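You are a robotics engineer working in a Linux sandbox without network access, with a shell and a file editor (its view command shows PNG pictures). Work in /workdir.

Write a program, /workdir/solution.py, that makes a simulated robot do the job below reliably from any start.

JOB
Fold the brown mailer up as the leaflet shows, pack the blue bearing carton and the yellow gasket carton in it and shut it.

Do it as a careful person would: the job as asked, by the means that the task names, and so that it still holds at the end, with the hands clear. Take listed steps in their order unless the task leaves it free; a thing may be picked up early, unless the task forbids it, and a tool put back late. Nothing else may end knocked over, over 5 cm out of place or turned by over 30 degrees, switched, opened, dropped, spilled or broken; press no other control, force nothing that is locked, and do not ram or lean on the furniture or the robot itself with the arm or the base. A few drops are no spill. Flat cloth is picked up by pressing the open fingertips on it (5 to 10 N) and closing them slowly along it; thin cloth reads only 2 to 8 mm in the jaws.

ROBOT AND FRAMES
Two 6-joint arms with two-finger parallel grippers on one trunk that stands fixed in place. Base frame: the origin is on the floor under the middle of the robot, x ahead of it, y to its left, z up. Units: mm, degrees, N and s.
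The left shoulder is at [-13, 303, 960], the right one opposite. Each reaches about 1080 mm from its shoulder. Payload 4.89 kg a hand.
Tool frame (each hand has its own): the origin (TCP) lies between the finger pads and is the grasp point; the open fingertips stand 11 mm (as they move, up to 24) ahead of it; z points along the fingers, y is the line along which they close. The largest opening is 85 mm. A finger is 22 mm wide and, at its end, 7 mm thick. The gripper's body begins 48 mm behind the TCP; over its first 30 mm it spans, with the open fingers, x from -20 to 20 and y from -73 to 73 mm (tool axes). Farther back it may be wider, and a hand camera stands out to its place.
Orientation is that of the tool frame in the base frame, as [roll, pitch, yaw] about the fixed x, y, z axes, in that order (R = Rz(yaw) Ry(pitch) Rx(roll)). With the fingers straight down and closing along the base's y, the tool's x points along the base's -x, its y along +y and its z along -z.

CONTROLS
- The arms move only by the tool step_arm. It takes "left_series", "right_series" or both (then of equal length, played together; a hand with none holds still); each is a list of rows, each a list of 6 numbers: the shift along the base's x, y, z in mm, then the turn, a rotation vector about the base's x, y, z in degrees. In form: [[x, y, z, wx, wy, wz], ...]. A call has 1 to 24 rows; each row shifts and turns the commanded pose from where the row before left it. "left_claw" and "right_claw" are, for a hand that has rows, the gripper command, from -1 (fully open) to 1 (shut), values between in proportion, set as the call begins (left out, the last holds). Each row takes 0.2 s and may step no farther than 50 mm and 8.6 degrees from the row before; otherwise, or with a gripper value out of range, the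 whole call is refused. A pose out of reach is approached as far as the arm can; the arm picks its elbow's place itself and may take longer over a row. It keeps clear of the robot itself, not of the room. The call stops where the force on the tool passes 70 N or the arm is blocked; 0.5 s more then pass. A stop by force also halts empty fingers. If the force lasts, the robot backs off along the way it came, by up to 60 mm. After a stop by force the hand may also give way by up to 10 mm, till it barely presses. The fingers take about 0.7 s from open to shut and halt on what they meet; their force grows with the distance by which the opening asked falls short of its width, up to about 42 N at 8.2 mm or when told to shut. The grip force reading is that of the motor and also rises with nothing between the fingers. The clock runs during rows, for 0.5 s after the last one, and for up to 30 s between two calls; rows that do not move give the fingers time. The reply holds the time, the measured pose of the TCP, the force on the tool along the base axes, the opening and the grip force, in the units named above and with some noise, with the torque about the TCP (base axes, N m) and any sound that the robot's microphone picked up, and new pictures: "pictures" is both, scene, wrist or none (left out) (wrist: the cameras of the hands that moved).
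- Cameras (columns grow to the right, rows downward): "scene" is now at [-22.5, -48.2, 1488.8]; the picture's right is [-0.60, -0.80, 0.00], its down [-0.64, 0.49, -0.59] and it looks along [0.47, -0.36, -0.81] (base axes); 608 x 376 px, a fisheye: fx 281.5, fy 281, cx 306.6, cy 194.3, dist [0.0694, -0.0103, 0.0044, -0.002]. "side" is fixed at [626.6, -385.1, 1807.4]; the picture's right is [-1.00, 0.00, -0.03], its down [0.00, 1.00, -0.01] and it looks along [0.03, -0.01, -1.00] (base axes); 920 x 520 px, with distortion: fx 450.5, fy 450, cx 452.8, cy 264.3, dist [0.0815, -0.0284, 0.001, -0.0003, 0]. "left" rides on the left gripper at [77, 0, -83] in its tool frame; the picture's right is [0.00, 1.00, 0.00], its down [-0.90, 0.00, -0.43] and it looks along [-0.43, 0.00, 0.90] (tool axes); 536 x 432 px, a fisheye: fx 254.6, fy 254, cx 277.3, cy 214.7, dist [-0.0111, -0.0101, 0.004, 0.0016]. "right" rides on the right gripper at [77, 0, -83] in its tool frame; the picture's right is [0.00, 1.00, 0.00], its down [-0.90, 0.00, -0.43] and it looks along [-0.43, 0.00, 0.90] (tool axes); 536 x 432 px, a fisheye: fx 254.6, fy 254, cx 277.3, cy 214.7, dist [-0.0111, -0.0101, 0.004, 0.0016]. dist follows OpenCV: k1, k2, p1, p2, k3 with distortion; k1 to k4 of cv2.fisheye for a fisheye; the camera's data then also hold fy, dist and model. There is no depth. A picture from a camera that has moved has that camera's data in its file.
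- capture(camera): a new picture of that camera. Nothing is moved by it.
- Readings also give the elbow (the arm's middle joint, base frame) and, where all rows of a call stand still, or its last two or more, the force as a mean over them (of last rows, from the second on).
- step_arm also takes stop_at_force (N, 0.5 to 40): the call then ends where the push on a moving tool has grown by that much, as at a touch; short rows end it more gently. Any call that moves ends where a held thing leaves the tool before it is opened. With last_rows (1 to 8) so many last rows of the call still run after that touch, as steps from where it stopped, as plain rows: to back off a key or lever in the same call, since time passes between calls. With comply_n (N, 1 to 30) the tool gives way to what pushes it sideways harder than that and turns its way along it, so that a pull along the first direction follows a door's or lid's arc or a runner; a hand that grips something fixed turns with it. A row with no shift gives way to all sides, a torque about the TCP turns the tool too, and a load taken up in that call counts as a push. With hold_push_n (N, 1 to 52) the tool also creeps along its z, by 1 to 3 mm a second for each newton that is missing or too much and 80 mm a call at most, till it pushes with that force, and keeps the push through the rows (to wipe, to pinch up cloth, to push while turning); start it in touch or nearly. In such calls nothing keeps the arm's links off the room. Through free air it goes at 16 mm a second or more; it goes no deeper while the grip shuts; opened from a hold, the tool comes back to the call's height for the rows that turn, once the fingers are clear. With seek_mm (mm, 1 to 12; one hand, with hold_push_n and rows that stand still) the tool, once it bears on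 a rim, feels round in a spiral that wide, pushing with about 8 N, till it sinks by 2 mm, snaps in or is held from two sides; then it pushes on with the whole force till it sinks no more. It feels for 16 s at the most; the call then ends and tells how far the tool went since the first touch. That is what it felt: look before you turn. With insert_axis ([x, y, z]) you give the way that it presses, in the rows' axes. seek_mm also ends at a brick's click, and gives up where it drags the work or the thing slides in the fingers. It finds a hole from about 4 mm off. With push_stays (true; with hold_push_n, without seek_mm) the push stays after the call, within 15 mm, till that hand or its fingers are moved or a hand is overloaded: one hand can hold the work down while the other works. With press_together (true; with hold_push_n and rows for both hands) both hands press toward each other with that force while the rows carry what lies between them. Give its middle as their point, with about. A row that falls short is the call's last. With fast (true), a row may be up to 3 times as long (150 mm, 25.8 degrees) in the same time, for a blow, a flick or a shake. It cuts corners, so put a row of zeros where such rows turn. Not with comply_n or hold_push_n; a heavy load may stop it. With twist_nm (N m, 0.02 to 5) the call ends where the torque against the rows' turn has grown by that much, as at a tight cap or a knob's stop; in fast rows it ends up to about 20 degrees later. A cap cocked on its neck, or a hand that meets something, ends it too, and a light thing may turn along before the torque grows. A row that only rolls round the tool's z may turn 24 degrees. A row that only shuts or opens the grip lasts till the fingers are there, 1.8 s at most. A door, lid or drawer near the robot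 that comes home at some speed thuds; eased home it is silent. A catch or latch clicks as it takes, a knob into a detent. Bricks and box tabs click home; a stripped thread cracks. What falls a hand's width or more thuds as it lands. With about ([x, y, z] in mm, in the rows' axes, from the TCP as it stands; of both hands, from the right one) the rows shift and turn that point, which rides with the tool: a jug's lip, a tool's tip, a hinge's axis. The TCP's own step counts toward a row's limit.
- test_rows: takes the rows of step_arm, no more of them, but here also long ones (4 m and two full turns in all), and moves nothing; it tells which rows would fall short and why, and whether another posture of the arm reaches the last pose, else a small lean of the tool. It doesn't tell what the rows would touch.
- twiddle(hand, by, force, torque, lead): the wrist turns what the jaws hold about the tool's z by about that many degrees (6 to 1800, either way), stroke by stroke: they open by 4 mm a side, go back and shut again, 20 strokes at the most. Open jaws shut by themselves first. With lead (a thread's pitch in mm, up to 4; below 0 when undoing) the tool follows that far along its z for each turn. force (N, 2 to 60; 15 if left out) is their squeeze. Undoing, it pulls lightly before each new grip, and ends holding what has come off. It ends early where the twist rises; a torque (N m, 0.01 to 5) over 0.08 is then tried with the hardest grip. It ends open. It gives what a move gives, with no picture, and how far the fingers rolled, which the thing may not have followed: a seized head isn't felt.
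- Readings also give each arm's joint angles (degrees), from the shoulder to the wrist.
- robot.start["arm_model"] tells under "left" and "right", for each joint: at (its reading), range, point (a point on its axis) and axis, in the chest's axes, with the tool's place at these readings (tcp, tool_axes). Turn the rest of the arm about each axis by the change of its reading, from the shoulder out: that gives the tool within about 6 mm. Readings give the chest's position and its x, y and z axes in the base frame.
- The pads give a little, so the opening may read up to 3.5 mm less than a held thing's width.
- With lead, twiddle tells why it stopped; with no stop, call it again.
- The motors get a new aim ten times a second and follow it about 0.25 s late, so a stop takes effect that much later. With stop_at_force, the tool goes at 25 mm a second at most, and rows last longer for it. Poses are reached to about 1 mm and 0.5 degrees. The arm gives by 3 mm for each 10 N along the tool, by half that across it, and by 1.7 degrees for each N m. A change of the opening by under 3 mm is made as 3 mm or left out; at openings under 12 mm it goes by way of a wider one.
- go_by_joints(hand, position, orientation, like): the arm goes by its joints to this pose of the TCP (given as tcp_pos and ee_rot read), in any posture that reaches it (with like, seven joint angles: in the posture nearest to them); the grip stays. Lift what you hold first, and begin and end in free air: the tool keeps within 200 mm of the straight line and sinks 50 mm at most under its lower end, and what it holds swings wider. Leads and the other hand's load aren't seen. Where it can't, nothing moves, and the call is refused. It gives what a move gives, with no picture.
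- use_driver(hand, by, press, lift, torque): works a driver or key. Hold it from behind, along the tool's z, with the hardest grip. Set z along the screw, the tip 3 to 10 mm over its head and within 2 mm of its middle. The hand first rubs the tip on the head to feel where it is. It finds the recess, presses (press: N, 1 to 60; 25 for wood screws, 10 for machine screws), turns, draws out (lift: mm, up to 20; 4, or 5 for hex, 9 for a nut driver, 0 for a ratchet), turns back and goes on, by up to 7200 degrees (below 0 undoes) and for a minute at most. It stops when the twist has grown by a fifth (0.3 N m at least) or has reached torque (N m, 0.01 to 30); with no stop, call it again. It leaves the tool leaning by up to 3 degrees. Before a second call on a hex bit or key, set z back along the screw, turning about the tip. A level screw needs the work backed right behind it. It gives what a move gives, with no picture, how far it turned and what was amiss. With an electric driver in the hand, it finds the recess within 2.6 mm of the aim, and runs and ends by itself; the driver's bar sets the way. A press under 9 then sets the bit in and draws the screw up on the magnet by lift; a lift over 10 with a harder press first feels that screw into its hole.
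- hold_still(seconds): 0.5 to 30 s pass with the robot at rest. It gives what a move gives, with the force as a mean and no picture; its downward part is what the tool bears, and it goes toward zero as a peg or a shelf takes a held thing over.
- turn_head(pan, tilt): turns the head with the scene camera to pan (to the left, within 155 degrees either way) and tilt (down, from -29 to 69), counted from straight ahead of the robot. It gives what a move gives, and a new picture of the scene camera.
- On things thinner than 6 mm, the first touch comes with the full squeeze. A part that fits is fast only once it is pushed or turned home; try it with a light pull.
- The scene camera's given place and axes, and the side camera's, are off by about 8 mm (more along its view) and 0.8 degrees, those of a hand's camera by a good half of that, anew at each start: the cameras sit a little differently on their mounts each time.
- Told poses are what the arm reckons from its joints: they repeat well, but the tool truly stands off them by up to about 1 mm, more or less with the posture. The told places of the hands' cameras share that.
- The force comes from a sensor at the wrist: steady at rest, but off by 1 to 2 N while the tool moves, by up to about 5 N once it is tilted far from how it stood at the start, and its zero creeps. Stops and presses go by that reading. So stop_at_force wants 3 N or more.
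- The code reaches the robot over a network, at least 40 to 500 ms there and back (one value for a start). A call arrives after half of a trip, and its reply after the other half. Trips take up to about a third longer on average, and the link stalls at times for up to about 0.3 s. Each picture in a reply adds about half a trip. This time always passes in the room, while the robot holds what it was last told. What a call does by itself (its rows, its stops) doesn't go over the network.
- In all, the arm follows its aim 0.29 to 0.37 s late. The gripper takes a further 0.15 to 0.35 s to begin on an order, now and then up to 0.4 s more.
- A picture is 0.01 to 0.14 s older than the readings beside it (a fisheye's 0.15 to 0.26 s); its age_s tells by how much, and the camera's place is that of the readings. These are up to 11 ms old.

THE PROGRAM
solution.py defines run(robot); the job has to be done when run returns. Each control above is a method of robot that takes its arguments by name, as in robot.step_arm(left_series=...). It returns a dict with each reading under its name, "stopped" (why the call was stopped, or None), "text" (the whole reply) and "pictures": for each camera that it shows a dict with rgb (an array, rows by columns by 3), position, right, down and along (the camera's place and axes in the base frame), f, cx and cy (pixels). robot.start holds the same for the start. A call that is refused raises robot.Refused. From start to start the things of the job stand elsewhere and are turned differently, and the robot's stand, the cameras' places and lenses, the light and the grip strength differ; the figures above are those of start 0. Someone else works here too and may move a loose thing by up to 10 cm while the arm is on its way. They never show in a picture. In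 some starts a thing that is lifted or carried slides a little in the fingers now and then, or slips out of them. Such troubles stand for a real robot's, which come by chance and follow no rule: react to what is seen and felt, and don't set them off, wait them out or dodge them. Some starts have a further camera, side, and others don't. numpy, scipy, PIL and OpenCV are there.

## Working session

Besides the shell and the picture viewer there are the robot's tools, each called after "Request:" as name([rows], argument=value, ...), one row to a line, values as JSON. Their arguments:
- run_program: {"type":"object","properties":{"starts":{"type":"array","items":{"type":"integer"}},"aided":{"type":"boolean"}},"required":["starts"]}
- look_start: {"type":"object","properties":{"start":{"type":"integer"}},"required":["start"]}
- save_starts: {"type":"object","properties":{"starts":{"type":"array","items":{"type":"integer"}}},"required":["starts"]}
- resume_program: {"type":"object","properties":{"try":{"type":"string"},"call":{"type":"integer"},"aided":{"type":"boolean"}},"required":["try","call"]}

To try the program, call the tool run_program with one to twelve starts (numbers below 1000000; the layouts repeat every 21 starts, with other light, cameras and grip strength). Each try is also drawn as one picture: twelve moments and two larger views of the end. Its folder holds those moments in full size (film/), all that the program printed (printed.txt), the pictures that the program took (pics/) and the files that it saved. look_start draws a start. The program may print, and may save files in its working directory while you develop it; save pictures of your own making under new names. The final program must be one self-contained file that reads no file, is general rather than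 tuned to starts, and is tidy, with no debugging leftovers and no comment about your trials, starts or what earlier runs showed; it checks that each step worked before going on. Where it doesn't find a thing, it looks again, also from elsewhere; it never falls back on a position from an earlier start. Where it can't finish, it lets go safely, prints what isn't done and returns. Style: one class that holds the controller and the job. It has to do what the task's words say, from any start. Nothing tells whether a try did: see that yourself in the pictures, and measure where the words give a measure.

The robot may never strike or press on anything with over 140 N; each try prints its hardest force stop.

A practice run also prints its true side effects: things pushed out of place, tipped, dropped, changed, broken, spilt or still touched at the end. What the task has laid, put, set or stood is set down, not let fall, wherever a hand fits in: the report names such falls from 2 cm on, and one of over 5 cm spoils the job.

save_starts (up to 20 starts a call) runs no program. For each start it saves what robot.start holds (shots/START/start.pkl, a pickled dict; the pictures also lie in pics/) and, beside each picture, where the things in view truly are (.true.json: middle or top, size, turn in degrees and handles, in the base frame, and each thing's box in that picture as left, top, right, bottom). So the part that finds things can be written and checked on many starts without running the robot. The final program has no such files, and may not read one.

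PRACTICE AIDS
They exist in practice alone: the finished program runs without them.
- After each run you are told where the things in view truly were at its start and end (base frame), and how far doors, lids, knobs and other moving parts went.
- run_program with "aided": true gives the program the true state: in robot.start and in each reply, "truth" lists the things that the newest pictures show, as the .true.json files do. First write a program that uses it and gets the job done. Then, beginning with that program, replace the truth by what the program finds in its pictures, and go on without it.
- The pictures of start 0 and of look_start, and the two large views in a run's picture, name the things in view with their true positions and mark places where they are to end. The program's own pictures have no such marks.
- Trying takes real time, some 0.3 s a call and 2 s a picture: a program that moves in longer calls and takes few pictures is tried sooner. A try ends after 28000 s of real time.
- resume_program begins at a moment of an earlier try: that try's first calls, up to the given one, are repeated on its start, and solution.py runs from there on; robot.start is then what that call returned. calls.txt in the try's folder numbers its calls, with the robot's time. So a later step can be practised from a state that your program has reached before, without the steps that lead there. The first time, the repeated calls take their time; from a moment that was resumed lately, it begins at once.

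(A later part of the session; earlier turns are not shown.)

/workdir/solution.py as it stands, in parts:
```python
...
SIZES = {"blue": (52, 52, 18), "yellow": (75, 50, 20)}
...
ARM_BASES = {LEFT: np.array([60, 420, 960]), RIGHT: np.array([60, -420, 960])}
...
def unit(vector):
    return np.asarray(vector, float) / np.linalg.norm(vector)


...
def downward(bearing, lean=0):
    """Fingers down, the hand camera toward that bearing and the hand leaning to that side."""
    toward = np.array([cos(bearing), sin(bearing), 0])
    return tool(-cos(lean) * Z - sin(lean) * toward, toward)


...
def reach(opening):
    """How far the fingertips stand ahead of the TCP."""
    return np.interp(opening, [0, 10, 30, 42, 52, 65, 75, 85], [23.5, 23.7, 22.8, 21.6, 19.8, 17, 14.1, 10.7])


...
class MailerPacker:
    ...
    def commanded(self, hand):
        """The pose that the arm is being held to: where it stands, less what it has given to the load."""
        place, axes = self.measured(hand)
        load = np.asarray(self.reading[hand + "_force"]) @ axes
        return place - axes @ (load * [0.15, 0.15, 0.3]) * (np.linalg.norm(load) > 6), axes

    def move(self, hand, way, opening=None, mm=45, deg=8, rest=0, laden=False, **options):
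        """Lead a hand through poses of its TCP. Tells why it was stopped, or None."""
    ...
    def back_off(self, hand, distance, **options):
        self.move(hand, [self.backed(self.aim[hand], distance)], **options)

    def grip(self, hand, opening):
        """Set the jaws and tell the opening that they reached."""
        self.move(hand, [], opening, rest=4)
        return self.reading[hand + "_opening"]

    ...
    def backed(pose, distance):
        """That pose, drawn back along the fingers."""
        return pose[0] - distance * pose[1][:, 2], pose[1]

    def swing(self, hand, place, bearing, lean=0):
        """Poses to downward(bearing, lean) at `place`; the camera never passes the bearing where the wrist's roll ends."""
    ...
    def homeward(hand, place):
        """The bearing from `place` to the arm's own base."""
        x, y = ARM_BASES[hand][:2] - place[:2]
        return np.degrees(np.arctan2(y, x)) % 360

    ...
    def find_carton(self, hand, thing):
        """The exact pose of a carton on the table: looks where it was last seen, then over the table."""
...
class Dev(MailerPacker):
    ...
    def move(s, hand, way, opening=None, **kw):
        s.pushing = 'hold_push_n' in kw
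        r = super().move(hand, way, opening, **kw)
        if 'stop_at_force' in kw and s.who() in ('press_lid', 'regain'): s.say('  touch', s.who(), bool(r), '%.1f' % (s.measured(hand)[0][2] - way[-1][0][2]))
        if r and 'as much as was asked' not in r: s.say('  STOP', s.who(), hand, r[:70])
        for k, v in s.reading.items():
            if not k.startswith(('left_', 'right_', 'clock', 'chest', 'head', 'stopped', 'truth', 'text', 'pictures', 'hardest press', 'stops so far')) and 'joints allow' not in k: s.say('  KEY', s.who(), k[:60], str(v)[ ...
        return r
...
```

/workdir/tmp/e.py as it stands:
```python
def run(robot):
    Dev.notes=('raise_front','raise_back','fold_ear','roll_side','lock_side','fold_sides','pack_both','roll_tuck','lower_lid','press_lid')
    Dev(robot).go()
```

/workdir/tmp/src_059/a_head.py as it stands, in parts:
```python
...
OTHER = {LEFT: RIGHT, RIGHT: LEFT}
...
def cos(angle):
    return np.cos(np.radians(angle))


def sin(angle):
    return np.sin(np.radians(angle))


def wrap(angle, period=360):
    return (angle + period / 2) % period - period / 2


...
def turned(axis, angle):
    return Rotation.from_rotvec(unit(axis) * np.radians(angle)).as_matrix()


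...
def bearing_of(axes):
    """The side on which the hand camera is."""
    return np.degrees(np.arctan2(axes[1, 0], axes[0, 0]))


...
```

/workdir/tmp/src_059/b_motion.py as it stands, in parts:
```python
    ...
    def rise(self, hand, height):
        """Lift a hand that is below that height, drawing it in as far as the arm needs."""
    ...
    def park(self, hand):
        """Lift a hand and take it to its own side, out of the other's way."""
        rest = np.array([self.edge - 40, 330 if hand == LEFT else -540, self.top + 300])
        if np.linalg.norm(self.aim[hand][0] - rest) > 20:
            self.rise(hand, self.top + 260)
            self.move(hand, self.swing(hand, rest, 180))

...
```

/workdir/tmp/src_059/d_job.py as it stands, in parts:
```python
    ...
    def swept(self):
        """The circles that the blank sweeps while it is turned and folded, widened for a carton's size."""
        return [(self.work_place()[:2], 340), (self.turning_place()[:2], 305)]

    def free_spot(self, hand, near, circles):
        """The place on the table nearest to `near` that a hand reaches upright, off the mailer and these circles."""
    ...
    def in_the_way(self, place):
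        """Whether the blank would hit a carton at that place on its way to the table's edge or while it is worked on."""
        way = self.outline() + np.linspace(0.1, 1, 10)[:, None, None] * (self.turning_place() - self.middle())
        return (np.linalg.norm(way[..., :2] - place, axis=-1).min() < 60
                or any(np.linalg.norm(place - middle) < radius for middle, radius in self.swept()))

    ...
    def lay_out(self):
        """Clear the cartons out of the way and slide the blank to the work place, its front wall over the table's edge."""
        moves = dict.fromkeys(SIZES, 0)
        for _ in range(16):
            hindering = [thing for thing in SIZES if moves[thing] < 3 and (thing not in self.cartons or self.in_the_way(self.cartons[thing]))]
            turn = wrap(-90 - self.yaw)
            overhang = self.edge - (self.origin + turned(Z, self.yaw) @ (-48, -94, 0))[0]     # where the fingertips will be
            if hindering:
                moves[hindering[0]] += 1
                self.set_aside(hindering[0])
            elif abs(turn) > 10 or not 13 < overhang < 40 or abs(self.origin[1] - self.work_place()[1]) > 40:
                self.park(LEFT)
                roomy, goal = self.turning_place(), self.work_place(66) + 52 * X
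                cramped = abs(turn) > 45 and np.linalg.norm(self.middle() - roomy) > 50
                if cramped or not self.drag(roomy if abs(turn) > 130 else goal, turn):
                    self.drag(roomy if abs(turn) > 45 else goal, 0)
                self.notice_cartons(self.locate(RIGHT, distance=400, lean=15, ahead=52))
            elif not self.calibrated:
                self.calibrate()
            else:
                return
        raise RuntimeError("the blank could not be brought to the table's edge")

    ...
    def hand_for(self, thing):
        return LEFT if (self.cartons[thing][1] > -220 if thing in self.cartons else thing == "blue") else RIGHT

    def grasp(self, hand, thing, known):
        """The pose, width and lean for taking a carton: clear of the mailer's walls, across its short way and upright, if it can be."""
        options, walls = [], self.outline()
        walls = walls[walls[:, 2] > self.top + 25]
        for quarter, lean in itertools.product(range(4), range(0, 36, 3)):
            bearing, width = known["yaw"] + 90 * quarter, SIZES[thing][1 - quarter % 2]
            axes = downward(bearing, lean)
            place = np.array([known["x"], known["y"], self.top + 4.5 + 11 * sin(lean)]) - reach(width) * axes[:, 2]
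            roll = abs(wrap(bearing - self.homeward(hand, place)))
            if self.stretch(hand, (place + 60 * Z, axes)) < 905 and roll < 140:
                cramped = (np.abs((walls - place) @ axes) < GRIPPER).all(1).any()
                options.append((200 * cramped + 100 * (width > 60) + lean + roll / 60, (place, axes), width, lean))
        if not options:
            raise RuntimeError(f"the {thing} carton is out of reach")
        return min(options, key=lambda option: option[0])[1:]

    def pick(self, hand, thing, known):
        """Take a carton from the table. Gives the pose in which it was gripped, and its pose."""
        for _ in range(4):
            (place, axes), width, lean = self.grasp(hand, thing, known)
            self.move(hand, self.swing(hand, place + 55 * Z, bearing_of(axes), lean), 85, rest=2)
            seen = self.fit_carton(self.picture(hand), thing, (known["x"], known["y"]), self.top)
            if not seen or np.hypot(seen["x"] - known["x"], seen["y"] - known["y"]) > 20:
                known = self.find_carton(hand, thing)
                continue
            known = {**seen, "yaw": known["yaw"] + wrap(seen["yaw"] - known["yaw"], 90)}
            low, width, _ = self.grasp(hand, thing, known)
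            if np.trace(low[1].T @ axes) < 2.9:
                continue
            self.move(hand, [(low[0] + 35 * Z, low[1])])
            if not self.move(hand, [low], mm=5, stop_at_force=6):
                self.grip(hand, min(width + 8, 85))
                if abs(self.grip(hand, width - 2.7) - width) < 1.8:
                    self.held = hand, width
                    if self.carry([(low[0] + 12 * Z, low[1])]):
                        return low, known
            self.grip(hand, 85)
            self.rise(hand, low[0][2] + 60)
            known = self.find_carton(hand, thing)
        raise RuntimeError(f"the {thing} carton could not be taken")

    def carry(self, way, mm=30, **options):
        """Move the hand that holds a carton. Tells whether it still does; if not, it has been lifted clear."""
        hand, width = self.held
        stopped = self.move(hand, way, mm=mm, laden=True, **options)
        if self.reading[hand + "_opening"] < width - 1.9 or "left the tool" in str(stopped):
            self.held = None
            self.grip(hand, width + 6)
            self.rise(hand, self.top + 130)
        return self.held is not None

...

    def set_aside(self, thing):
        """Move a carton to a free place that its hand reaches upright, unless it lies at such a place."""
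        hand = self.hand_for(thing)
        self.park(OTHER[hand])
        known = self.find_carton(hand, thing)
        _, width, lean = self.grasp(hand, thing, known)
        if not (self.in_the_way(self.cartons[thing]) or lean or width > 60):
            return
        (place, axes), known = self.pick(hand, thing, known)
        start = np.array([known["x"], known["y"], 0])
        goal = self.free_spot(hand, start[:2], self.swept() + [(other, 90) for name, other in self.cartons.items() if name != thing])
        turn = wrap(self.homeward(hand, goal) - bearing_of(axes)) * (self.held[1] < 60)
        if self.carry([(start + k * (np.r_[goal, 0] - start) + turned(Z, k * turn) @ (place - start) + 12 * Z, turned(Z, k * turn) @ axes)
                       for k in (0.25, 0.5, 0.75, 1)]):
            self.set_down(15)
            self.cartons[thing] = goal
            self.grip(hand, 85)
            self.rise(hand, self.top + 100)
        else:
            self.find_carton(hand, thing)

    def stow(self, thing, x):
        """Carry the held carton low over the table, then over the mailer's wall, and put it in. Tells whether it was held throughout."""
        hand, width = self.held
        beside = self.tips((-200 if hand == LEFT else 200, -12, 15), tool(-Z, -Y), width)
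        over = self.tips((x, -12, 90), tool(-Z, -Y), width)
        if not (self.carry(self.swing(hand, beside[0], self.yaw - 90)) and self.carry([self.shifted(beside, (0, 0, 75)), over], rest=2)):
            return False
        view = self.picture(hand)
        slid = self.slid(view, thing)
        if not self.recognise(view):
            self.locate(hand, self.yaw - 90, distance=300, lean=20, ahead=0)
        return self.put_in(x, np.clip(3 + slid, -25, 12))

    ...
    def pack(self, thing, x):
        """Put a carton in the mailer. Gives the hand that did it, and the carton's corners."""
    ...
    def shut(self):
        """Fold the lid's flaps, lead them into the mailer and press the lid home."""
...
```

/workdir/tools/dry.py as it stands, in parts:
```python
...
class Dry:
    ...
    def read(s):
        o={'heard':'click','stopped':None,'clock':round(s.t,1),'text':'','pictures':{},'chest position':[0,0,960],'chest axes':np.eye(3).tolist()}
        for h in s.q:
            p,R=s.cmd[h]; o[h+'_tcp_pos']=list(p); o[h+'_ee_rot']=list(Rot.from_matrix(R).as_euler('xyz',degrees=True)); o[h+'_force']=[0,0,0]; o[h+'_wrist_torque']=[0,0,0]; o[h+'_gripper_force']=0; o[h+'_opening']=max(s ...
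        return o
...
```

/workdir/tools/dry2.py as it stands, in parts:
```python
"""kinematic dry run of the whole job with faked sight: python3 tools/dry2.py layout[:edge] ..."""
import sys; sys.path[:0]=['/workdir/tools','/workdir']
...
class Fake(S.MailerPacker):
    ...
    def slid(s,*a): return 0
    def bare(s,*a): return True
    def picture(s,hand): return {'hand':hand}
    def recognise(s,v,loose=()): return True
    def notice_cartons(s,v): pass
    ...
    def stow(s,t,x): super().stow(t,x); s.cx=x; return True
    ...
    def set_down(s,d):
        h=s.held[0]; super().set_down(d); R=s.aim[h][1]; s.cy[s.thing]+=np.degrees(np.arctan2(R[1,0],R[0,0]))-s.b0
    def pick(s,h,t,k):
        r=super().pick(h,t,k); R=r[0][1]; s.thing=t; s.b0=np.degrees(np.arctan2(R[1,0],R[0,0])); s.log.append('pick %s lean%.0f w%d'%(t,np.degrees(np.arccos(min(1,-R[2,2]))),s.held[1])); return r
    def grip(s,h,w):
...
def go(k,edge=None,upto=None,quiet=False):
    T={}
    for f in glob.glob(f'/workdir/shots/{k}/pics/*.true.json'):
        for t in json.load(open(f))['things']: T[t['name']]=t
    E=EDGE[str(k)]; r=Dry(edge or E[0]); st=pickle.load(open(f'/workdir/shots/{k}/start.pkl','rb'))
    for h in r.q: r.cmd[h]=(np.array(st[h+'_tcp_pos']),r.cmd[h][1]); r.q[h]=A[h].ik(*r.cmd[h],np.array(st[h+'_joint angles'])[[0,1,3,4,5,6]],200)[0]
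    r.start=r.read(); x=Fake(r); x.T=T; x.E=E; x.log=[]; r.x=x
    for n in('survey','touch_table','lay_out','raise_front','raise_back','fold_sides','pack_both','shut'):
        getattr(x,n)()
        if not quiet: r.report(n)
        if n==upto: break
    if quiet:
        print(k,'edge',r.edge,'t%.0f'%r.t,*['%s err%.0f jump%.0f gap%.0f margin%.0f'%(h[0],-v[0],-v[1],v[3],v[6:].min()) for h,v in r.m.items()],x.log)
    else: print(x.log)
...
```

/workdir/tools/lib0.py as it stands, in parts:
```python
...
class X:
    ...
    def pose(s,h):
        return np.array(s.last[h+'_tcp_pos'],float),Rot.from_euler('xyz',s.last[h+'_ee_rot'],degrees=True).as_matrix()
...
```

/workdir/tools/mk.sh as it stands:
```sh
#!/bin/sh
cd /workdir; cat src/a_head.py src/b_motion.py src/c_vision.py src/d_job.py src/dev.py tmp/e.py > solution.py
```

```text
truly, at the start (base frame, mm): brown mailer middle [850.0, -243.0, 741.0], turned 47.0 degrees; blue bearing carton middle [813.0, 21.0, 749.0], turned -4.0 degrees; brown mailer inside top [848.0, -241.0, 743.0], turned 47.0 degrees; yellow gasket carton middle [999.0, -427.0, 750.0], turned 124.0 degrees; brown mailer left inner wall middle [718.0, -385.0, 741.0], turned to 0.0 degrees (shut 90.0, open 0.0); brown mailer left wall top middle [741.0, -360.0, 741.0], turned to 0.0 degrees (shut 90.0, open 0.0); brown mailer left back ear middle [709.0, -268.0, 741.0], turned to 0.0 degrees (shut 90.0, open 0.0); brown mailer left outer wall middle [765.0, -335.0, 741.0], turned to -0.0 degrees (shut 90.0, open 0.0); brown mailer left lid wing middle [651.0, -201.0, 741.0], turned to 0.0 degrees (shut 90.0, open 0.0); brown mailer left front ear middle [835.0, -387.0, 741.0], turned to -0.0 degrees (shut 90.0, open 0.0); brown mailer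 tuck flap middle [663.0, -68.0, 741.0], turned to -0.0 degrees (shut 90.0, open 0.0); brown mailer back wall middle [786.0, -183.0, 741.0], turned to -0.0 degrees (shut 90.0, open 0.0); brown mailer lid middle [723.0, -124.0, 741.0], turned to -0.0 degrees (shut 90.0, open 0.0); brown mailer front wall middle [915.0, -303.0, 741.0], turned to 0.0 degrees (shut 90.0, open 0.0); brown mailer right lid wing middle [795.0, -47.0, 741.0], turned to 0.0 degrees (shut 90.0, open 0.0)
truly, at the end (base frame, mm): brown mailer middle [785.0, -133.0, 741.0], turned -89.0 degrees; blue bearing carton middle [778.0, -177.0, 752.0], turned 0.0 degrees; brown mailer inside top [789.0, -133.0, 743.0], turned -89.0 degrees; yellow gasket carton middle [781.0, -109.0, 753.0], turned -179.0 degrees; brown mailer right wall top middle [786.0, -223.0, 805.0], turned to 88.5 degrees (shut 90.0, open 0.0); brown mailer right front ear middle [754.0, -223.0, 772.0], turned to 89.5 degrees (shut 90.0, open 0.0); brown mailer right outer wall middle [786.0, -226.0, 773.0], turned to 89.6 degrees (shut 90.0, open 0.0); brown mailer right inner wall middle [786.0, -219.0, 774.0], turned to 90.8 degrees (shut 90.0, open 0.0); brown mailer right lid wing middle [787.0, -214.0, 779.0], turned to 91.7 degrees (shut 90.0, open 0.0); brown mailer right back ear middle [817.0, -222.0, 771.0], turned to 89.5 degrees (shut 90.0, open 0.0)
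truly, parts that move: brown mailer left inner wall turns from 90 (shut) to 0 (open) degrees: 0 at the start, 0 to 109.1 on the way, 93 at the end; brown mailer left wall top turns from 90 (shut) to 0 (open) degrees: 0 at the start, 0 to 99 on the way, 86.3 at the end; brown mailer left back ear turns from 90 (shut) to 0 (open) degrees: 0 at the start, -77.3 to 164.1 on the way, 89.5 at the end; brown mailer left outer wall turns from 90 (shut) to 0 (open) degrees: -0 at the start, -0 to 90.5 on the way, 89.6 at the end; brown mailer left lid wing turns from 90 (shut) to 0 (open) degrees: 0 at the start, 0 to 172 on the way, 89.4 at the end; brown mailer left front ear turns from 90 (shut) to 0 (open) degrees: -0 at the start, -0 to 167 on the way, 89.5 at the end; brown mailer tuck flap turns from 90 (shut) to 0 (open) degrees: -0 at the start, -3.6 to 112.6 on the way, 88.2 at the end; brown mailer back wall turns from 90 (shut) to 0 (open) degrees: -0 at the start, -0.1 to 162 on the way, 91.1 at the end
The mailer is folded, packed and shut.

start 245: the program ran to its end; ended at 567 s after 283 calls; force stops 0; side effects: none; picture: runs/064_start245/film.png
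truly, at the start (base frame, mm): brown mailer middle [850.0, -243.0, 741.0], turned 47.0 degrees; blue bearing carton middle [813.0, 21.0, 749.0], turned -4.0 degrees; brown mailer inside top [848.0, -241.0, 743.0], turned 47.0 degrees; yellow gasket carton middle [999.0, -427.0, 750.0], turned 124.0 degrees; brown mailer tuck flap middle [663.0, -68.0, 741.0], turned to -0.0 degrees (shut 90.0, open 0.0); brown mailer left inner wall middle [718.0, -385.0, 741.0], turned to 0.0 degrees (shut 90.0, open 0.0); brown mailer left wall top middle [741.0, -360.0, 741.0], turned to 0.0 degrees (shut 90.0, open 0.0); brown mailer left outer wall middle [765.0, -335.0, 741.0], turned to -0.0 degrees (shut 90.0, open 0.0); brown mailer right lid wing middle [795.0, -47.0, 741.0], turned to 0.0 degrees (shut 90.0, open 0.0); brown mailer lid middle [723.0, -124.0, 741.0], turned to -0.0 degrees (shut 90.0, open 0.0); brown mailer left back ear middle [709.0, -268.0, 741.0], turned to 0.0 degrees (shut 90.0, open 0.0); brown mailer left front ear middle [835.0, -387.0, 741.0], turned to -0.0 degrees (shut 90.0, open 0.0); brown mailer left lid wing middle [651.0, -201.0, 741.0], turned to 0.0 degrees (shut 90.0, open 0.0)
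truly, at the end (base frame, mm): brown mailer middle [782.0, -129.0, 741.0], turned -90.0 degrees; blue bearing carton middle [782.0, -167.0, 752.0], turned -1.0 degrees; brown mailer inside top [786.0, -129.0, 743.0], turned -90.0 degrees; yellow gasket carton middle [1080.0, -403.0, 750.0], turned 124.0 degrees; brown mailer right lid wing middle [849.0, -234.0, 859.0], turned to 0.1 degrees (shut 90.0, open 0.0); brown mailer right wall top middle [782.0, -220.0, 805.0], turned to 89.4 degrees (shut 90.0, open 0.0); brown mailer right front ear middle [751.0, -220.0, 771.0], turned to 89.5 degrees (shut 90.0, open 0.0); brown mailer right outer wall middle [782.0, -223.0, 773.0], turned to 89.6 degrees (shut 90.0, open 0.0); brown mailer right inner wall middle [782.0, -216.0, 774.0], turned to 90.0 degrees (shut 90.0, open 0.0); brown mailer left lid wing middle [848.0, -24.0, 859.0], turned to 0.4 degrees (shut 90.0, open 0.0); brown mailer right back ear middle [814.0, -219.0, 772.0], turned to 89.5 degrees (shut 90.0, open 0.0)
truly, parts that move: brown mailer tuck flap turns from 90 (shut) to 0 (open) degrees: -0 at the start, -3.7 to 0.7 on the way, -1.3 at the end; brown mailer left inner wall turns from 90 (shut) to 0 (open) degrees: 0 at the start, 0 to 110.7 on the way, 92.5 at the end; brown mailer left wall top turns from 90 (shut) to 0 (open) degrees: 0 at the start, 0 to 99 on the way, 86.9 at the end; brown mailer left outer wall turns from 90 (shut) to 0 (open) degrees: -0 at the start, -0 to 90.5 on the way, 89.6 at the end; brown mailer right lid wing turns from 90 (shut) to 0 (open) degrees: 0 at the start, 0 to 0.1 on the way, 0.1 at the end; brown mailer lid turns from 90 (shut) to 0 (open) degrees: -0 at the start, -23.3 to 0.9 on the way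, -9.7 at the end; brown mailer left back ear turns from 90 (shut) to 0 (open) degrees: 0 at the start, -77.2 to 160.7 on the way, 89.5 at the end; brown mailer left front ear turns from 90 (shut) to 0 (open) degrees: -0 at the start, -0 to 170.8 on the way, 89.5 at the end
Stopped: the yellow carton is out of reach. Not done: packing the cartons, shutting the lid.
```

```bash
cd /workdir && export PYTHONPATH=tools:$PYTHONPATH; N=5 python3 tools/sum.py 064 | cut -c1-190; grep -h "bare" runs/064_start106/log.txt | cut -c1-150; grep -h "bare" runs/064_*/log.txt | awk '{print $(5)}' | sort | head -5 | tr '\n' ' '; grep -E "yellow|GIV" runs/064_start245/log.txt | cut -c1-200
```

```text
== 101 edge 593.5 bw85 e94 roll94/67 e97 roll96/64 tops87/86 lid66 tf113 w90 end l91 tf88 drags 2 picks 3 seats 1 OK
    c327   touch press_lid True 1.9
== 106 edge 644.0 bw84 e95 roll98/62 e97 roll98/61 tops88/87 lid68 tf111 w90 end l91 tf88 drags 4 picks 4 seats 1 OK
    c367   touch press_lid True 2.7
== 210 edge 592.5 bw87 e94 roll95/66 e98 roll94/67 tops88/88 lid66 tf113 w90 end l91 tf88 drags 2 picks 3 seats 1 OK
    c335   touch press_lid True 2.4
== 218 edge 592.0 bw87 e93 roll94/66 e96 roll96/64 tops89/87 lid66 tf111 w93 end l91 tf88 drags 2 picks 4 seats 1 OK
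    c112 #17 look_from_side l 0.70 0.69 (691 -119 140) err 6.0 -1.6 -0.7 moved 5.0 -0.6 -0.7 l=-10/-10 t=-1/-1 b=88/91 rbe=-49/-99
    c229   STOP stow left stopped in row 6 (left hand): the held thing left the tool; the comman
    c342   touch press_lid True 0.8
== 221 edge 594.5 bw87 e95 roll88/75 e96 roll87/76 tops88/86 lid65 tf112 w90 end l90 tf89 drags 2 picks 3 seats 1 OK
== 224 edge 693.5 bw85 e94 roll96/64 e98 roll98/62 tops88/86 lid66 tf110 w92 end l91 tf88 drags 4 picks 4 seats 2 OK
    c310 #37 inspect yellow 0.80 (784 -109 -180) err 4.4 1.1 0.6
    c371   touch press_lid True 1.8
== 235 edge 642.8 bw87 e95 roll94/66 e97 roll95/65 tops87/88 lid66 tf112 w92 end l91 tf88 drags 1 picks 3 seats 1 OK
    c318   touch press_lid True 2.2
== 245 edge 692.5 bw86 e96 roll97/62 e96 roll98/63 drags 4 picks 4 seats 1 rton is out of reach. Not done: packing the cartons, shutting the lid.
    c272 #32 pick yellow 0.24 None
    c277 GIVING UP work g pack_both pack set_aside pick grasp  in grasp
    c278 stuck 782 -129 741 y-90 T0 l=-10 |L -0 -1 0 0.0 |R 1 -0 0 85.2
== 249 edge 592.5 bw87 e95 roll96/64 e97 roll95/65 tops89/87 lid66 tf112 w93 end l91 tf88 drags 4 picks 3 seats 0 OK
    c348   touch press_lid True 2.7
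== 258 edge 592.0 bw86 e95 roll97/63 e96 roll96/64 tops89/88 lid67 tf111 w92 end l91 tf88 drags 3 picks 4 seats 1 OK
    c336 #36 fold_flaps l 0.78 0.78 (679 -127 -89) err -1.2 0.4 -0.4 moved -4.4 -0.7 -0.0
    c351   touch press_lid True 2.1
== 274 edge 643.0 bw88 e95 roll97/63 e96 roll96/64 tops87/85 lid67 tf112 w89 end l91 tf88 drags 4 picks 4 seats 2 OK
    c378   touch press_lid True 2.2
== 283 edge 594.5 bw88 e95 roll96/64 e96 roll96/63 tops89/88 lid66 tf113 w91 end l91 tf88 drags 4 picks 3 seats 1 OK
    c348   touch press_lid True 2.1
c10   bare [792 112] 1.00 ok {'blue': array([836.7,  37.3]), 'yellow': array([ 945.3, -571.2])}
c15   bare [792 112] 1.00 ok {'blue': array([835.8,  36.5]), 'yellow': array([ 945.3, -571.2])}
1.00 1.00 1.00 1.00 1.00 c8 survey top 745.4 edge 692 [-872.  304.] (850 -243 47) err -6.9 2.3 0.1 {'blue': array([817.2,  26.1]), 'yellow': array([ 996. , -423.1])}
c10   bare [852 112] 1.00 ok {'blue': array([809.8,  21.1]), 'yellow': array([ 991.6, -412.1])}
c14   bare [852 112] 1.00 ok {'blue': array([809.9,  20.7]), 'yellow': array([ 991.3, -409.7])}
c268 #30 find_carton yellow 0.96 (999 -427 124) err 1.8 0.8 -0.1
c270 #31 find_carton yellow 0.91 (999 -427 124) err 2.5 0.9 0.1
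c272 #32 pick yellow 0.24 None
c277 #34 find_carton yellow 0.98 (1080 -403 124) err 1.1 1.5 0.3
c277 GIVING UP work g pack_both pack set_aside pick grasp  in grasp
RuntimeError: the yellow carton is out of reach
```

```bash
cd /workdir && grep -E "touched|calibrated|touch press|press_lid|lower_lid|roll_side|lock_side|sticks|OFF" runs/064_start221/log.txt | cut -c1-200; echo; grep -h "touched" runs/0[56]*_start*/log.txt | awk '{print $3}' | sort | tr '\n' ' '; echo; sed -n '/c228/,/c250/p' runs/064_start218/log.txt | cut -c1-200 | head -20; grep -n "c229" -B3 -A8 runs/064_start218/log.txt | cut -c1-170
```

```text
c14 touched 740.8
c65 calibrated 0.99 [ 0.9  0.2  0.5 -0.2  0.5  0.3  2.7 -0.4 -5.6  0.4 -0.3  0.1] edge 594.5 (656 -123 -92) err 0.2 1.2 0.3
c88   OFF raise_back r [-2.2 -0.1 -4.3] 0.8 [-0.3  0.7 -0.7]
c130   sticks rbe -112/112 False
c130   sticks rfe -41/41 False
c143 roll_side(1,) 694 -121 741 y140 T0 bw=87 l=-9 riw=75 rwt=88 |L -6 0 10 25.4 |R 5 -1 1 3.1
c154 lock_side(1,) 695 -121 742 y140 T0 bw=88 l=-9 riw=92 rwt=88 |L -0 1 -0 45.2 |R 1 -2 1 2.7
c185   sticks lbe -111/111 False
c185   sticks lfe -38/38 False
c198 roll_side(-1,) 696 -119 741 y-45 T0 bw=89 lbe=93 lfe=93 liw=76 lwt=87 riw=92 rwt=88 |L 3 -1 8 25.7 |R -4 1 1 3.1
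c204   OFF seat_tabs l [ 1.8 -0.3  4.4] 1.0 [-1.7  2.1 20.9]
c209 lock_side(-1,) 697 -120 742 y-45 T0 liw=93 lwt=86 riw=92 rwt=88 |L -0 -0 0 44.9 |R -2 1 1 2.7
c312   sticks lw -366/366 False
c312   sticks lw 0/0 False
c312   sticks rw 0/65 False
c312   sticks rw -144/149 False
c312   sticks t -1790/4345 False
c312   sticks t -276/439 False
c322 lower_lid(68,) 686 -128 741 y-88 T0 bw=91 llw=92 lwt=86 l=65 riw=92 rwt=88 tf=112 |L 1 -0 1 0.0 |R 1 -0 3 36.3
c327   touch press_lid False 1.5
c329 press_lid 685 -128 741 y-87 T0 bw=91 llw=92 lwt=86 riw=92 rwt=88 tf=89 |L 1 -0 0 0.0 |R 0 0 1 35.5
c334   sticks l t -6199/6827 False

738.7 738.9 738.9 739.1 739.2 739.4 739.4 739.5 739.6 739.6 739.6 739.7 739.7 739.7 739.7 739.8 739.8 739.8 739.8 739.8 739.8 739.8 739.8 739.8 739.8 739.8 739.9 739.9 739.9 740.0 740.0 740.0 740.0 740.0 740.0 740.1 740.1 740.1 740.1 740.2 740.2 740.2 740.3 740.5 740.8 741.0 741.2 757.8 
37-c217 #22 pack_both r 0.99 (681 -120 -90) err -0.3 0.4 0.1 moved -1.3 0.4 0.1 l=-11/-10 t=-1/-1
38-c221 #23 find_carton blue 1.00 (725 227 74) err 0.9 0.2 -0.3
39-c223 #24 pick blue 0.80 (725 227 74) err -0.4 0.9 -0.2
40:c229   STOP stow left stopped in row 6 (left hand): the held thing left the tool; the comman
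41-c234 #25 inspect l 0.99 (681 -120 -90) err -0.3 0.3 0.1 moved 0.0 -0.1 -0.0 l=-10/-10 t=-1/-1
42-c236 #26 find_carton blue 1.00 (680 106 87) err 1.1 0.3 0.0
43-c238 #27 pick blue 0.80 (680 106 87) err -0.3 0.4 0.1
44-c246   slid -1.0 blue grip 52.1 5.9
45-c246 #28 stow l 0.95 (681 -120 -90) err -0.2 0.5 0.1 moved 0.0 0.1 0.0
46-c253 #29 inspect l 0.99 (681 -120 -90) err -0.1 0.6 0.1 moved 0.1 0.1 -0.0 l=-11/-10 t=-1/-1
47-c253 #29 inspect blue 0.94 (683 -136 90) err 0.2 0.6 -0.2
48-c260 #30 inspect l 0.98 (681 -128 -90) err -0.1 0.5 0.1 moved 0.0 -8.0 0.0 l=-10/-10 t=-1/-1
```

```bash
cd /workdir && export PYTHONPATH=tools:$PYTHONPATH && python3 - <<'E'
p='src/d_job.py'; s=open(p).read()
s=s.replace('''    def grasp(self, hand, thing, known):
''','''    def approach(self, hand, thing):
        """Find a carton and give its pose. If it lies too far off to be taken, draw it nearer by the fingertips on its top."""
        for _ in range(4):
            known = self.find_carton(hand, thing)
            home = ARM_BASES[hand][:2] - self.cartons[thing]
            if np.linalg.norm(home) < 975:
                return known
            bearing, lean, way = self.homeward(hand, self.cartons[thing]), 38, np.r_[unit(home), 0]
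            axes = downward(bearing, lean)
            top = np.r_[self.cartons[thing], self.top + SIZES[thing][2]]
            place = top + 11 * axes[:, 0] * -1 - reach(0) * axes[:, 2]
            self.move(hand, self.swing(hand, place + 30 * way + 50 * Z, bearing, lean), 0)
            self.move(hand, [self.backed((place, axes), 4)], mm=15)
            self.move(hand, [], rest=7, hold_push_n=6)
            self.aim[hand] = place, axes = self.commanded(hand)
            self.move(hand, [(place + (np.linalg.norm(home) - 930) * way, axes)], mm=8, rest=1, hold_push_n=6)
            self.aim[hand] = self.commanded(hand)
            self.cartons[thing] = (top + self.aim[hand][0] - place)[:2]
            self.back_off(hand, 60)
            self.grip(hand, 85)
        raise RuntimeError(f"the {thing} carton is out of reach")

    def grasp(self, hand, thing, known):
'''.replace("top + 11 * axes[:, 0] * -1 - reach(0)","top - 11 * np.sign(axes[2, 0]) * -axes[:, 0] - reach(0)"))
open(p,'w').write(s)
import numpy as np, sys
sys.path.insert(0,'.')
import solution as S
print(S.downward(180,38).round(2))
E
```

```text
[[-0.8  0.   0.6]
 [ 0.   1.  -0. ]
 [-0.6  0.  -0.8]]
```

```bash
cd /workdir && export PYTHONPATH=tools:$PYTHONPATH && python3 - <<'E'
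p='src/d_job.py'; s=open(p).read()
a=s.index('    def approach(self, hand, thing):'); b=s.index('    def grasp(self, hand, thing, known):')
s=s[:a]+'''    def draw_nearer(self, hand, thing, distance):
        """Lay the shut fingertips on a carton and slide it that far toward the arm's base."""
        top = np.r_[self.cartons[thing], self.top + SIZES[thing][2]]
        bearing, lean = self.homeward(hand, top), 38
        way, axes = np.array([cos(bearing), sin(bearing), 0]), downward(bearing, lean)
        place = top - axes @ (11, 0, reach(0))
        self.move(hand, self.swing(hand, place + 30 * way + 50 * Z, bearing, lean), 0)
        self.move(hand, [self.backed((place, axes), 4)], mm=15)
        for shift, rest in ((0, 6), (distance, 1)):
            self.move(hand, [(self.aim[hand][0] + shift * way, axes)], mm=8, rest=rest, hold_push_n=6)
            self.aim[hand] = self.commanded(hand)
        self.cartons[thing] = (top + distance * way)[:2]
        self.back_off(hand, 60)
        self.grip(hand, 85)

    def within_reach(self, hand, thing):
        """Find a carton and give its pose, once it lies near enough to be taken."""
        for _ in range(4):
            known = self.find_carton(hand, thing)
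            distance = np.linalg.norm(self.cartons[thing] - ARM_BASES[hand][:2])
            if distance < 975:
                return known
            self.draw_nearer(hand, thing, distance - 930)
        raise RuntimeError(f"the {thing} carton is out of reach")

'''+s[b:]
a=s.index('    def pick(self'); b=s.index('    def carry(self')
s=s[:a]+s[a:b].replace('self.find_carton(','self.within_reach(').replace('Gives the pose in which it was gripped, and its pose.','Gives the pose in which it was gripped.').replace('return low, known','return low').replace('''                    self.held = hand, width
''','''                    self.held, self.cartons[thing] = (hand, width), np.array([known["x"], known["y"]])
''')+s[b:]
a=s.index('    def set_aside(self'); b=s.index('    def stow(self')
s=s[:a]+'''    def set_aside(self, thing, pose):
        """Take the held carton, which was gripped in that pose, to a free place that its hand reaches upright."""
        (hand, width), (place, axes), start = self.held, pose, np.r_[self.cartons[thing], 0]
        goal = self.free_spot(hand, start[:2], self.swept() + [(other, 90) for name, other in self.cartons.items() if name != thing])
        turn = wrap(self.homeward(hand, goal) - bearing_of(axes)) * (width < 60)
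        if self.carry([(start + k * (np.r_[goal, 0] - start) + turned(Z, k * turn) @ (place - start) + 12 * Z, turned(Z, k * turn) @ axes)
                       for k in (0.25, 0.5, 0.75, 1)]):
            self.set_down(15)
            self.cartons[thing] = goal
            self.grip(hand, 85)
            self.rise(hand, self.top + 100)
        else:
            self.find_carton(hand, thing)

    def clear_away(self, thing):
        """Look at a carton from near by and, if it is in the blank's way, set it aside."""
        hand = self.hand_for(thing)
        self.park(OTHER[hand])
        known = self.within_reach(hand, thing)
        if self.in_the_way(self.cartons[thing]):
            self.set_aside(thing, self.pick(hand, thing, known))

'''+s[b:]
s=s.replace('self.set_aside(hindering[0])','self.clear_away(hindering[0])')
s=s.replace('''            known = self.find_carton(hand, thing)
            _, width, lean = self.grasp(hand, thing, known)
            if lean or width > 60:
                self.set_aside(thing)
                continue
            self.pick(hand, thing, known)
''','''            pose = self.pick(hand, thing, self.within_reach(hand, thing))
            if pose[1][2, 2] > -cos(1) or self.held[1] > 60:    # only held upright across its short way does it fit in
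                self.set_aside(thing, pose)
                continue
''')
open(p,'w').write(s)
p='tools/dry2.py'; s=open(p).read()
s=s.replace('R=r[0][1]; s.thing','R=r[1]; s.thing').replace("    def bare(s,*a): return True\n","    def bare(s,*a): return True\n    def draw_nearer(s,h,t,d): s.log.append('draw %.0f'%d); super().draw_nearer(h,t,d)\n")
s=s.replace("        getattr(x,n)()\n","        if n=='pack_both' and os.environ.get('MOVE'): x.cartons.update({k:np.array(v,float) for k,v in eval(os.environ['MOVE']).items()})\n        getattr(x,n)()\n")
open(p,'w').write(s)
E
sh tools/mk.sh; MOVE="dict(yellow=(1099,-427),blue=(977,-28))" Q=1 UPTO=pack_both timeout 550 python3 tools/dry2.py 14:693 2>&1 | cut -c1-520 | tail -12; python3 tools/res.py 064_start245 | cut -c1-600; cat tools/res.py; sed -n 255,282p runs/064_start245/calls.txt | cut -c1-130
```

```text
14 edge 693 t615 l err0 jump18 gap38 margin4 r err0 jump14 gap191 margin14 ['pick blue lean0 w52', 'drag 0/0 67mm', 'drag -124/-137 0mm', 'drag 0/-14 0mm', 'drag 0/0 75mm', 'drag -14/-14 0mm', 'draw 91', 'pick blue lean9 w52', 'pick blue lean0 w52', 'draw 109', 'pick yellow lean15 w50', 'pick yellow lean0 w50']
{96: 'raise_front', 134: 'raise_back', 141: 'fold_ear(1,1,np.float64(-48.02488060729143))', 147: 'fold_ear(1,-1,0)', 162: 'roll_side(1,)', 173: 'lock_side(1,)', 195: 'fold_ear(-1,1,np.float64(-47.752036090112796))', 201: 'fold_ear(-1,-1,0)', 216: 'roll_side(-1,)', 227: 'lock_side(-1,)', 233: 'fold_sides', 278: 'stuck', 283: 'end'}
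"""res.py try call 'python lines using x' -> tmp/e.py that restores the Dev state dumped at that call"""
import sys,pickle,base64,os
f=open(f'/workdir/runs/{sys.argv[1]}/states.pkl','rb'); S={}
while 1:
    try: n,t,d=pickle.load(f); S[n]=(t,d)
    except EOFError: break
if len(sys.argv)<3: print({n:t for n,(t,d) in S.items()}); sys.exit()
n=int(sys.argv[2]); body=sys.stdin.read()
open('/workdir/tmp/e.py','w').write("def run(robot):\n    Dev.notes=%s\n    x=Dev(robot).restore(%d,%r)\n    def steps():\n%s\n    x.steps=steps; x.go('steps')\n"%(tuple(sys.argv[3].split()) if len(sys.argv)>3 else (),n,base64.b64encode(pickle.dumps(S[n][1])).decode(),''.join('        '+l+'\n' for l in body.splitlines())))
os.system('/workdir/tools/mk.sh'); print('restored',S[n][0])
255 528.8 s step_arm
256 530.5 s step_arm
257 530.6 s capture
258 532.6 s step_arm
259 534.1 s step_arm
260 536.2 s step_arm
261 537.5 s step_arm
262 538.8 s step_arm
263 540.5 s step_arm
264 540.6 s capture
265 542.0 s step_arm
266 545.1 s step_arm
267 548.0 s step_arm
268 548.1 s capture
269 550.0 s step_arm
270 550.1 s capture
271 553.3 s step_arm
272 553.3 s capture
273 554.9 s step_arm
274 557.8 s step_arm
275 557.9 s capture
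276 559.6 s step_arm
277 559.7 s capture
278 560.1 s capture
279 561.8 s step_arm
280 563.1 s step_arm
281 564.0 s step_arm
282 566.6 s step_arm
```

```bash
cd /workdir && export PYTHONPATH=tools:$PYTHONPATH && python3 tools/res.py 064_start245 283 'draw_nearer set_aside press_lid' <<'E'
x.pack('yellow',-21)
x.shut()
E
```

```text
restored end
```

Request:
resume_program(try="runs/064_start245", call=283, aided=true)

```text
start 245: the program ran to its end; ended at 772 s after 111 calls; force stops 0; side effects: none; picture: runs/065_start245/film.png
truly, at the start (base frame, mm): brown mailer middle [850.0, -243.0, 741.0], turned 47.0 degrees; blue bearing carton middle [813.0, 21.0, 749.0], turned -4.0 degrees; brown mailer inside top [848.0, -241.0, 743.0], turned 47.0 degrees; yellow gasket carton middle [999.0, -427.0, 750.0], turned 124.0 degrees; brown mailer tuck flap middle [663.0, -68.0, 741.0], turned to -0.0 degrees (shut 90.0, open 0.0); brown mailer left inner wall middle [718.0, -385.0, 741.0], turned to 0.0 degrees (shut 90.0, open 0.0); brown mailer left wall top middle [741.0, -360.0, 741.0], turned to 0.0 degrees (shut 90.0, open 0.0); brown mailer left outer wall middle [765.0, -335.0, 741.0], turned to -0.0 degrees (shut 90.0, open 0.0); brown mailer right lid wing middle [795.0, -47.0, 741.0], turned to 0.0 degrees (shut 90.0, open 0.0); brown mailer lid middle [723.0, -124.0, 741.0], turned to -0.0 degrees (shut 90.0, open 0.0); brown mailer left back ear middle [709.0, -268.0, 741.0], turned to 0.0 degrees (shut 90.0, open 0.0); brown mailer left front ear middle [835.0, -387.0, 741.0], turned to -0.0 degrees (shut 90.0, open 0.0); brown mailer left lid wing middle [651.0, -201.0, 741.0], turned to 0.0 degrees (shut 90.0,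 open 0.0)
truly, at the end (base frame, mm): brown mailer middle [779.0, -132.0, 741.0], turned -89.0 degrees; blue bearing carton middle [776.0, -171.0, 752.0], turned 1.0 degrees; brown mailer inside top [783.0, -132.0, 743.0], turned -89.0 degrees; yellow gasket carton middle [779.0, -110.0, 753.0], turned -179.0 degrees; brown mailer right wall top middle [780.0, -222.0, 805.0], turned to 89.4 degrees (shut 90.0, open 0.0); brown mailer right front ear middle [749.0, -223.0, 772.0], turned to 89.5 degrees (shut 90.0, open 0.0); brown mailer right outer wall middle [780.0, -226.0, 773.0], turned to 89.6 degrees (shut 90.0, open 0.0); brown mailer right inner wall middle [780.0, -218.0, 774.0], turned to 90.0 degrees (shut 90.0, open 0.0); brown mailer right lid wing middle [781.0, -213.0, 779.0], turned to 91.9 degrees (shut 90.0, open 0.0); brown mailer right back ear middle [811.0, -222.0, 771.0], turned to 89.5 degrees (shut 90.0, open 0.0)
truly, parts that move: brown mailer tuck flap turns from 90 (shut) to 0 (open) degrees: -0 at the start, -3.7 to 114.6 on the way, 88.1 at the end; brown mailer left inner wall turns from 90 (shut) to 0 (open) degrees: 0 at the start, 0 to 110.7 on the way, 92.5 at the end; brown mailer left wall top turns from 90 (shut) to 0 (open) degrees: 0 at the start, 0 to 99 on the way, 86.9 at the end; brown mailer left outer wall turns from 90 (shut) to 0 (open) degrees: -0 at the start, -0 to 90.5 on the way, 89.6 at the end; brown mailer right lid wing turns from 90 (shut) to 0 (open) degrees: 0 at the start, 0 to 169.3 on the way, 91.9 at the end; brown mailer lid turns from 90 (shut) to 0 (open) degrees: -0 at the start, -23.3 to 91.5 on the way, 91.5 at the end; brown mailer left back ear turns from 90 (shut) to 0 (open) degrees: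 0 at the start, -77.2 to 160.7 on the way, 89.5 at the end; brown mailer left front ear turns from 90 (shut) to 0 (open) degrees: -0 at the start, -0 to 170.8 on the way, 89.5 at the end
```

```bash
cd /workdir && cut -c1-190 runs/065_start245/log.txt | grep -v sticks; cat runs/065_start245/printed.txt | tail -3
```

```text
c285 #1 find_carton yellow 1.00 (1080 -403 124) err 1.6 0.9 0.2
c290   OFF draw_nearer r [-3.6 -0.7 -9.2] 1.4 [ 0.6 -0.5  1.1]
c292 draw_nearer('right','yellow',np.float64(91.75432881630047)) 782 -129 741 y-90 T0 l=-10 |L -0 0 0 0.0 |R 1 -0 0 84.8
c295 #2 find_carton yellow 0.98 (1002 -403 125) err 2.2 0.6 -0.1
c297 #3 pick yellow 1.00 (1002 -403 125) err 0.6 -0.4 -0.2
c308 set_aside('yellow',(array([998.4,-397.4,768.3]),array([[-0.5,0.8,0.2],
[0.8,0.6,-0.3],
[-0.4,0.,-0.9]]))) 782 -129 741 y-90 T0 l=-10 |L -1 -0 0 0.0 |R 0 0 0 85.2
c311 #4 find_carton yellow 0.83 (949 -428 178) err 0.5 0.7 -0.4
c313 #5 pick yellow 1.00 (949 -428 178) err 1.6 1.0 -0.3
c321   slid 0.5 yellow grip 49.6 6.5
c321 #6 stow r 0.92 (782 -129 -90) err -0.3 0.3 0.4 moved 1.2 -0.1 0.1
c328 #7 inspect r 0.98 (782 -130 -90) err -0.6 1.0 0.3 moved -0.4 -0.3 -0.0 l=-11/-10 t=-2/-1
c328 #7 inspect yellow 1.00 (785 -108 -180) err 1.7 1.1 0.7
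c330 #8 retake_front r 0.98 (782 -130 -90) err -0.9 0.7 0.2 moved -0.3 -0.3 -0.1 l=-10/-10 lw=-0/0 rw=-1/0 t=-2/-1
c371 #9 fold_flaps l 0.82 (779 -132 -89) err -1.0 2.1 -0.2 moved -3.0 -0.6 0.6
c386   touch press_lid True 0.8
c388 press_lid 779 -132 741 y-89 T0 bw=91 lwt=87 l=92 rlw=92 tf=88 |L -0 -0 1 0.0 |R -1 1 -0 35.5
c391 #10 shut r 0.98 (779 -132 -89) err -1.7 0.2 0.0 moved -0.7 -1.9 0.2
c394 end 779 -132 741 y-89 T0 rlw=92 |L -1 -0 -0 0.0 |R 0 0 0 35.5
```

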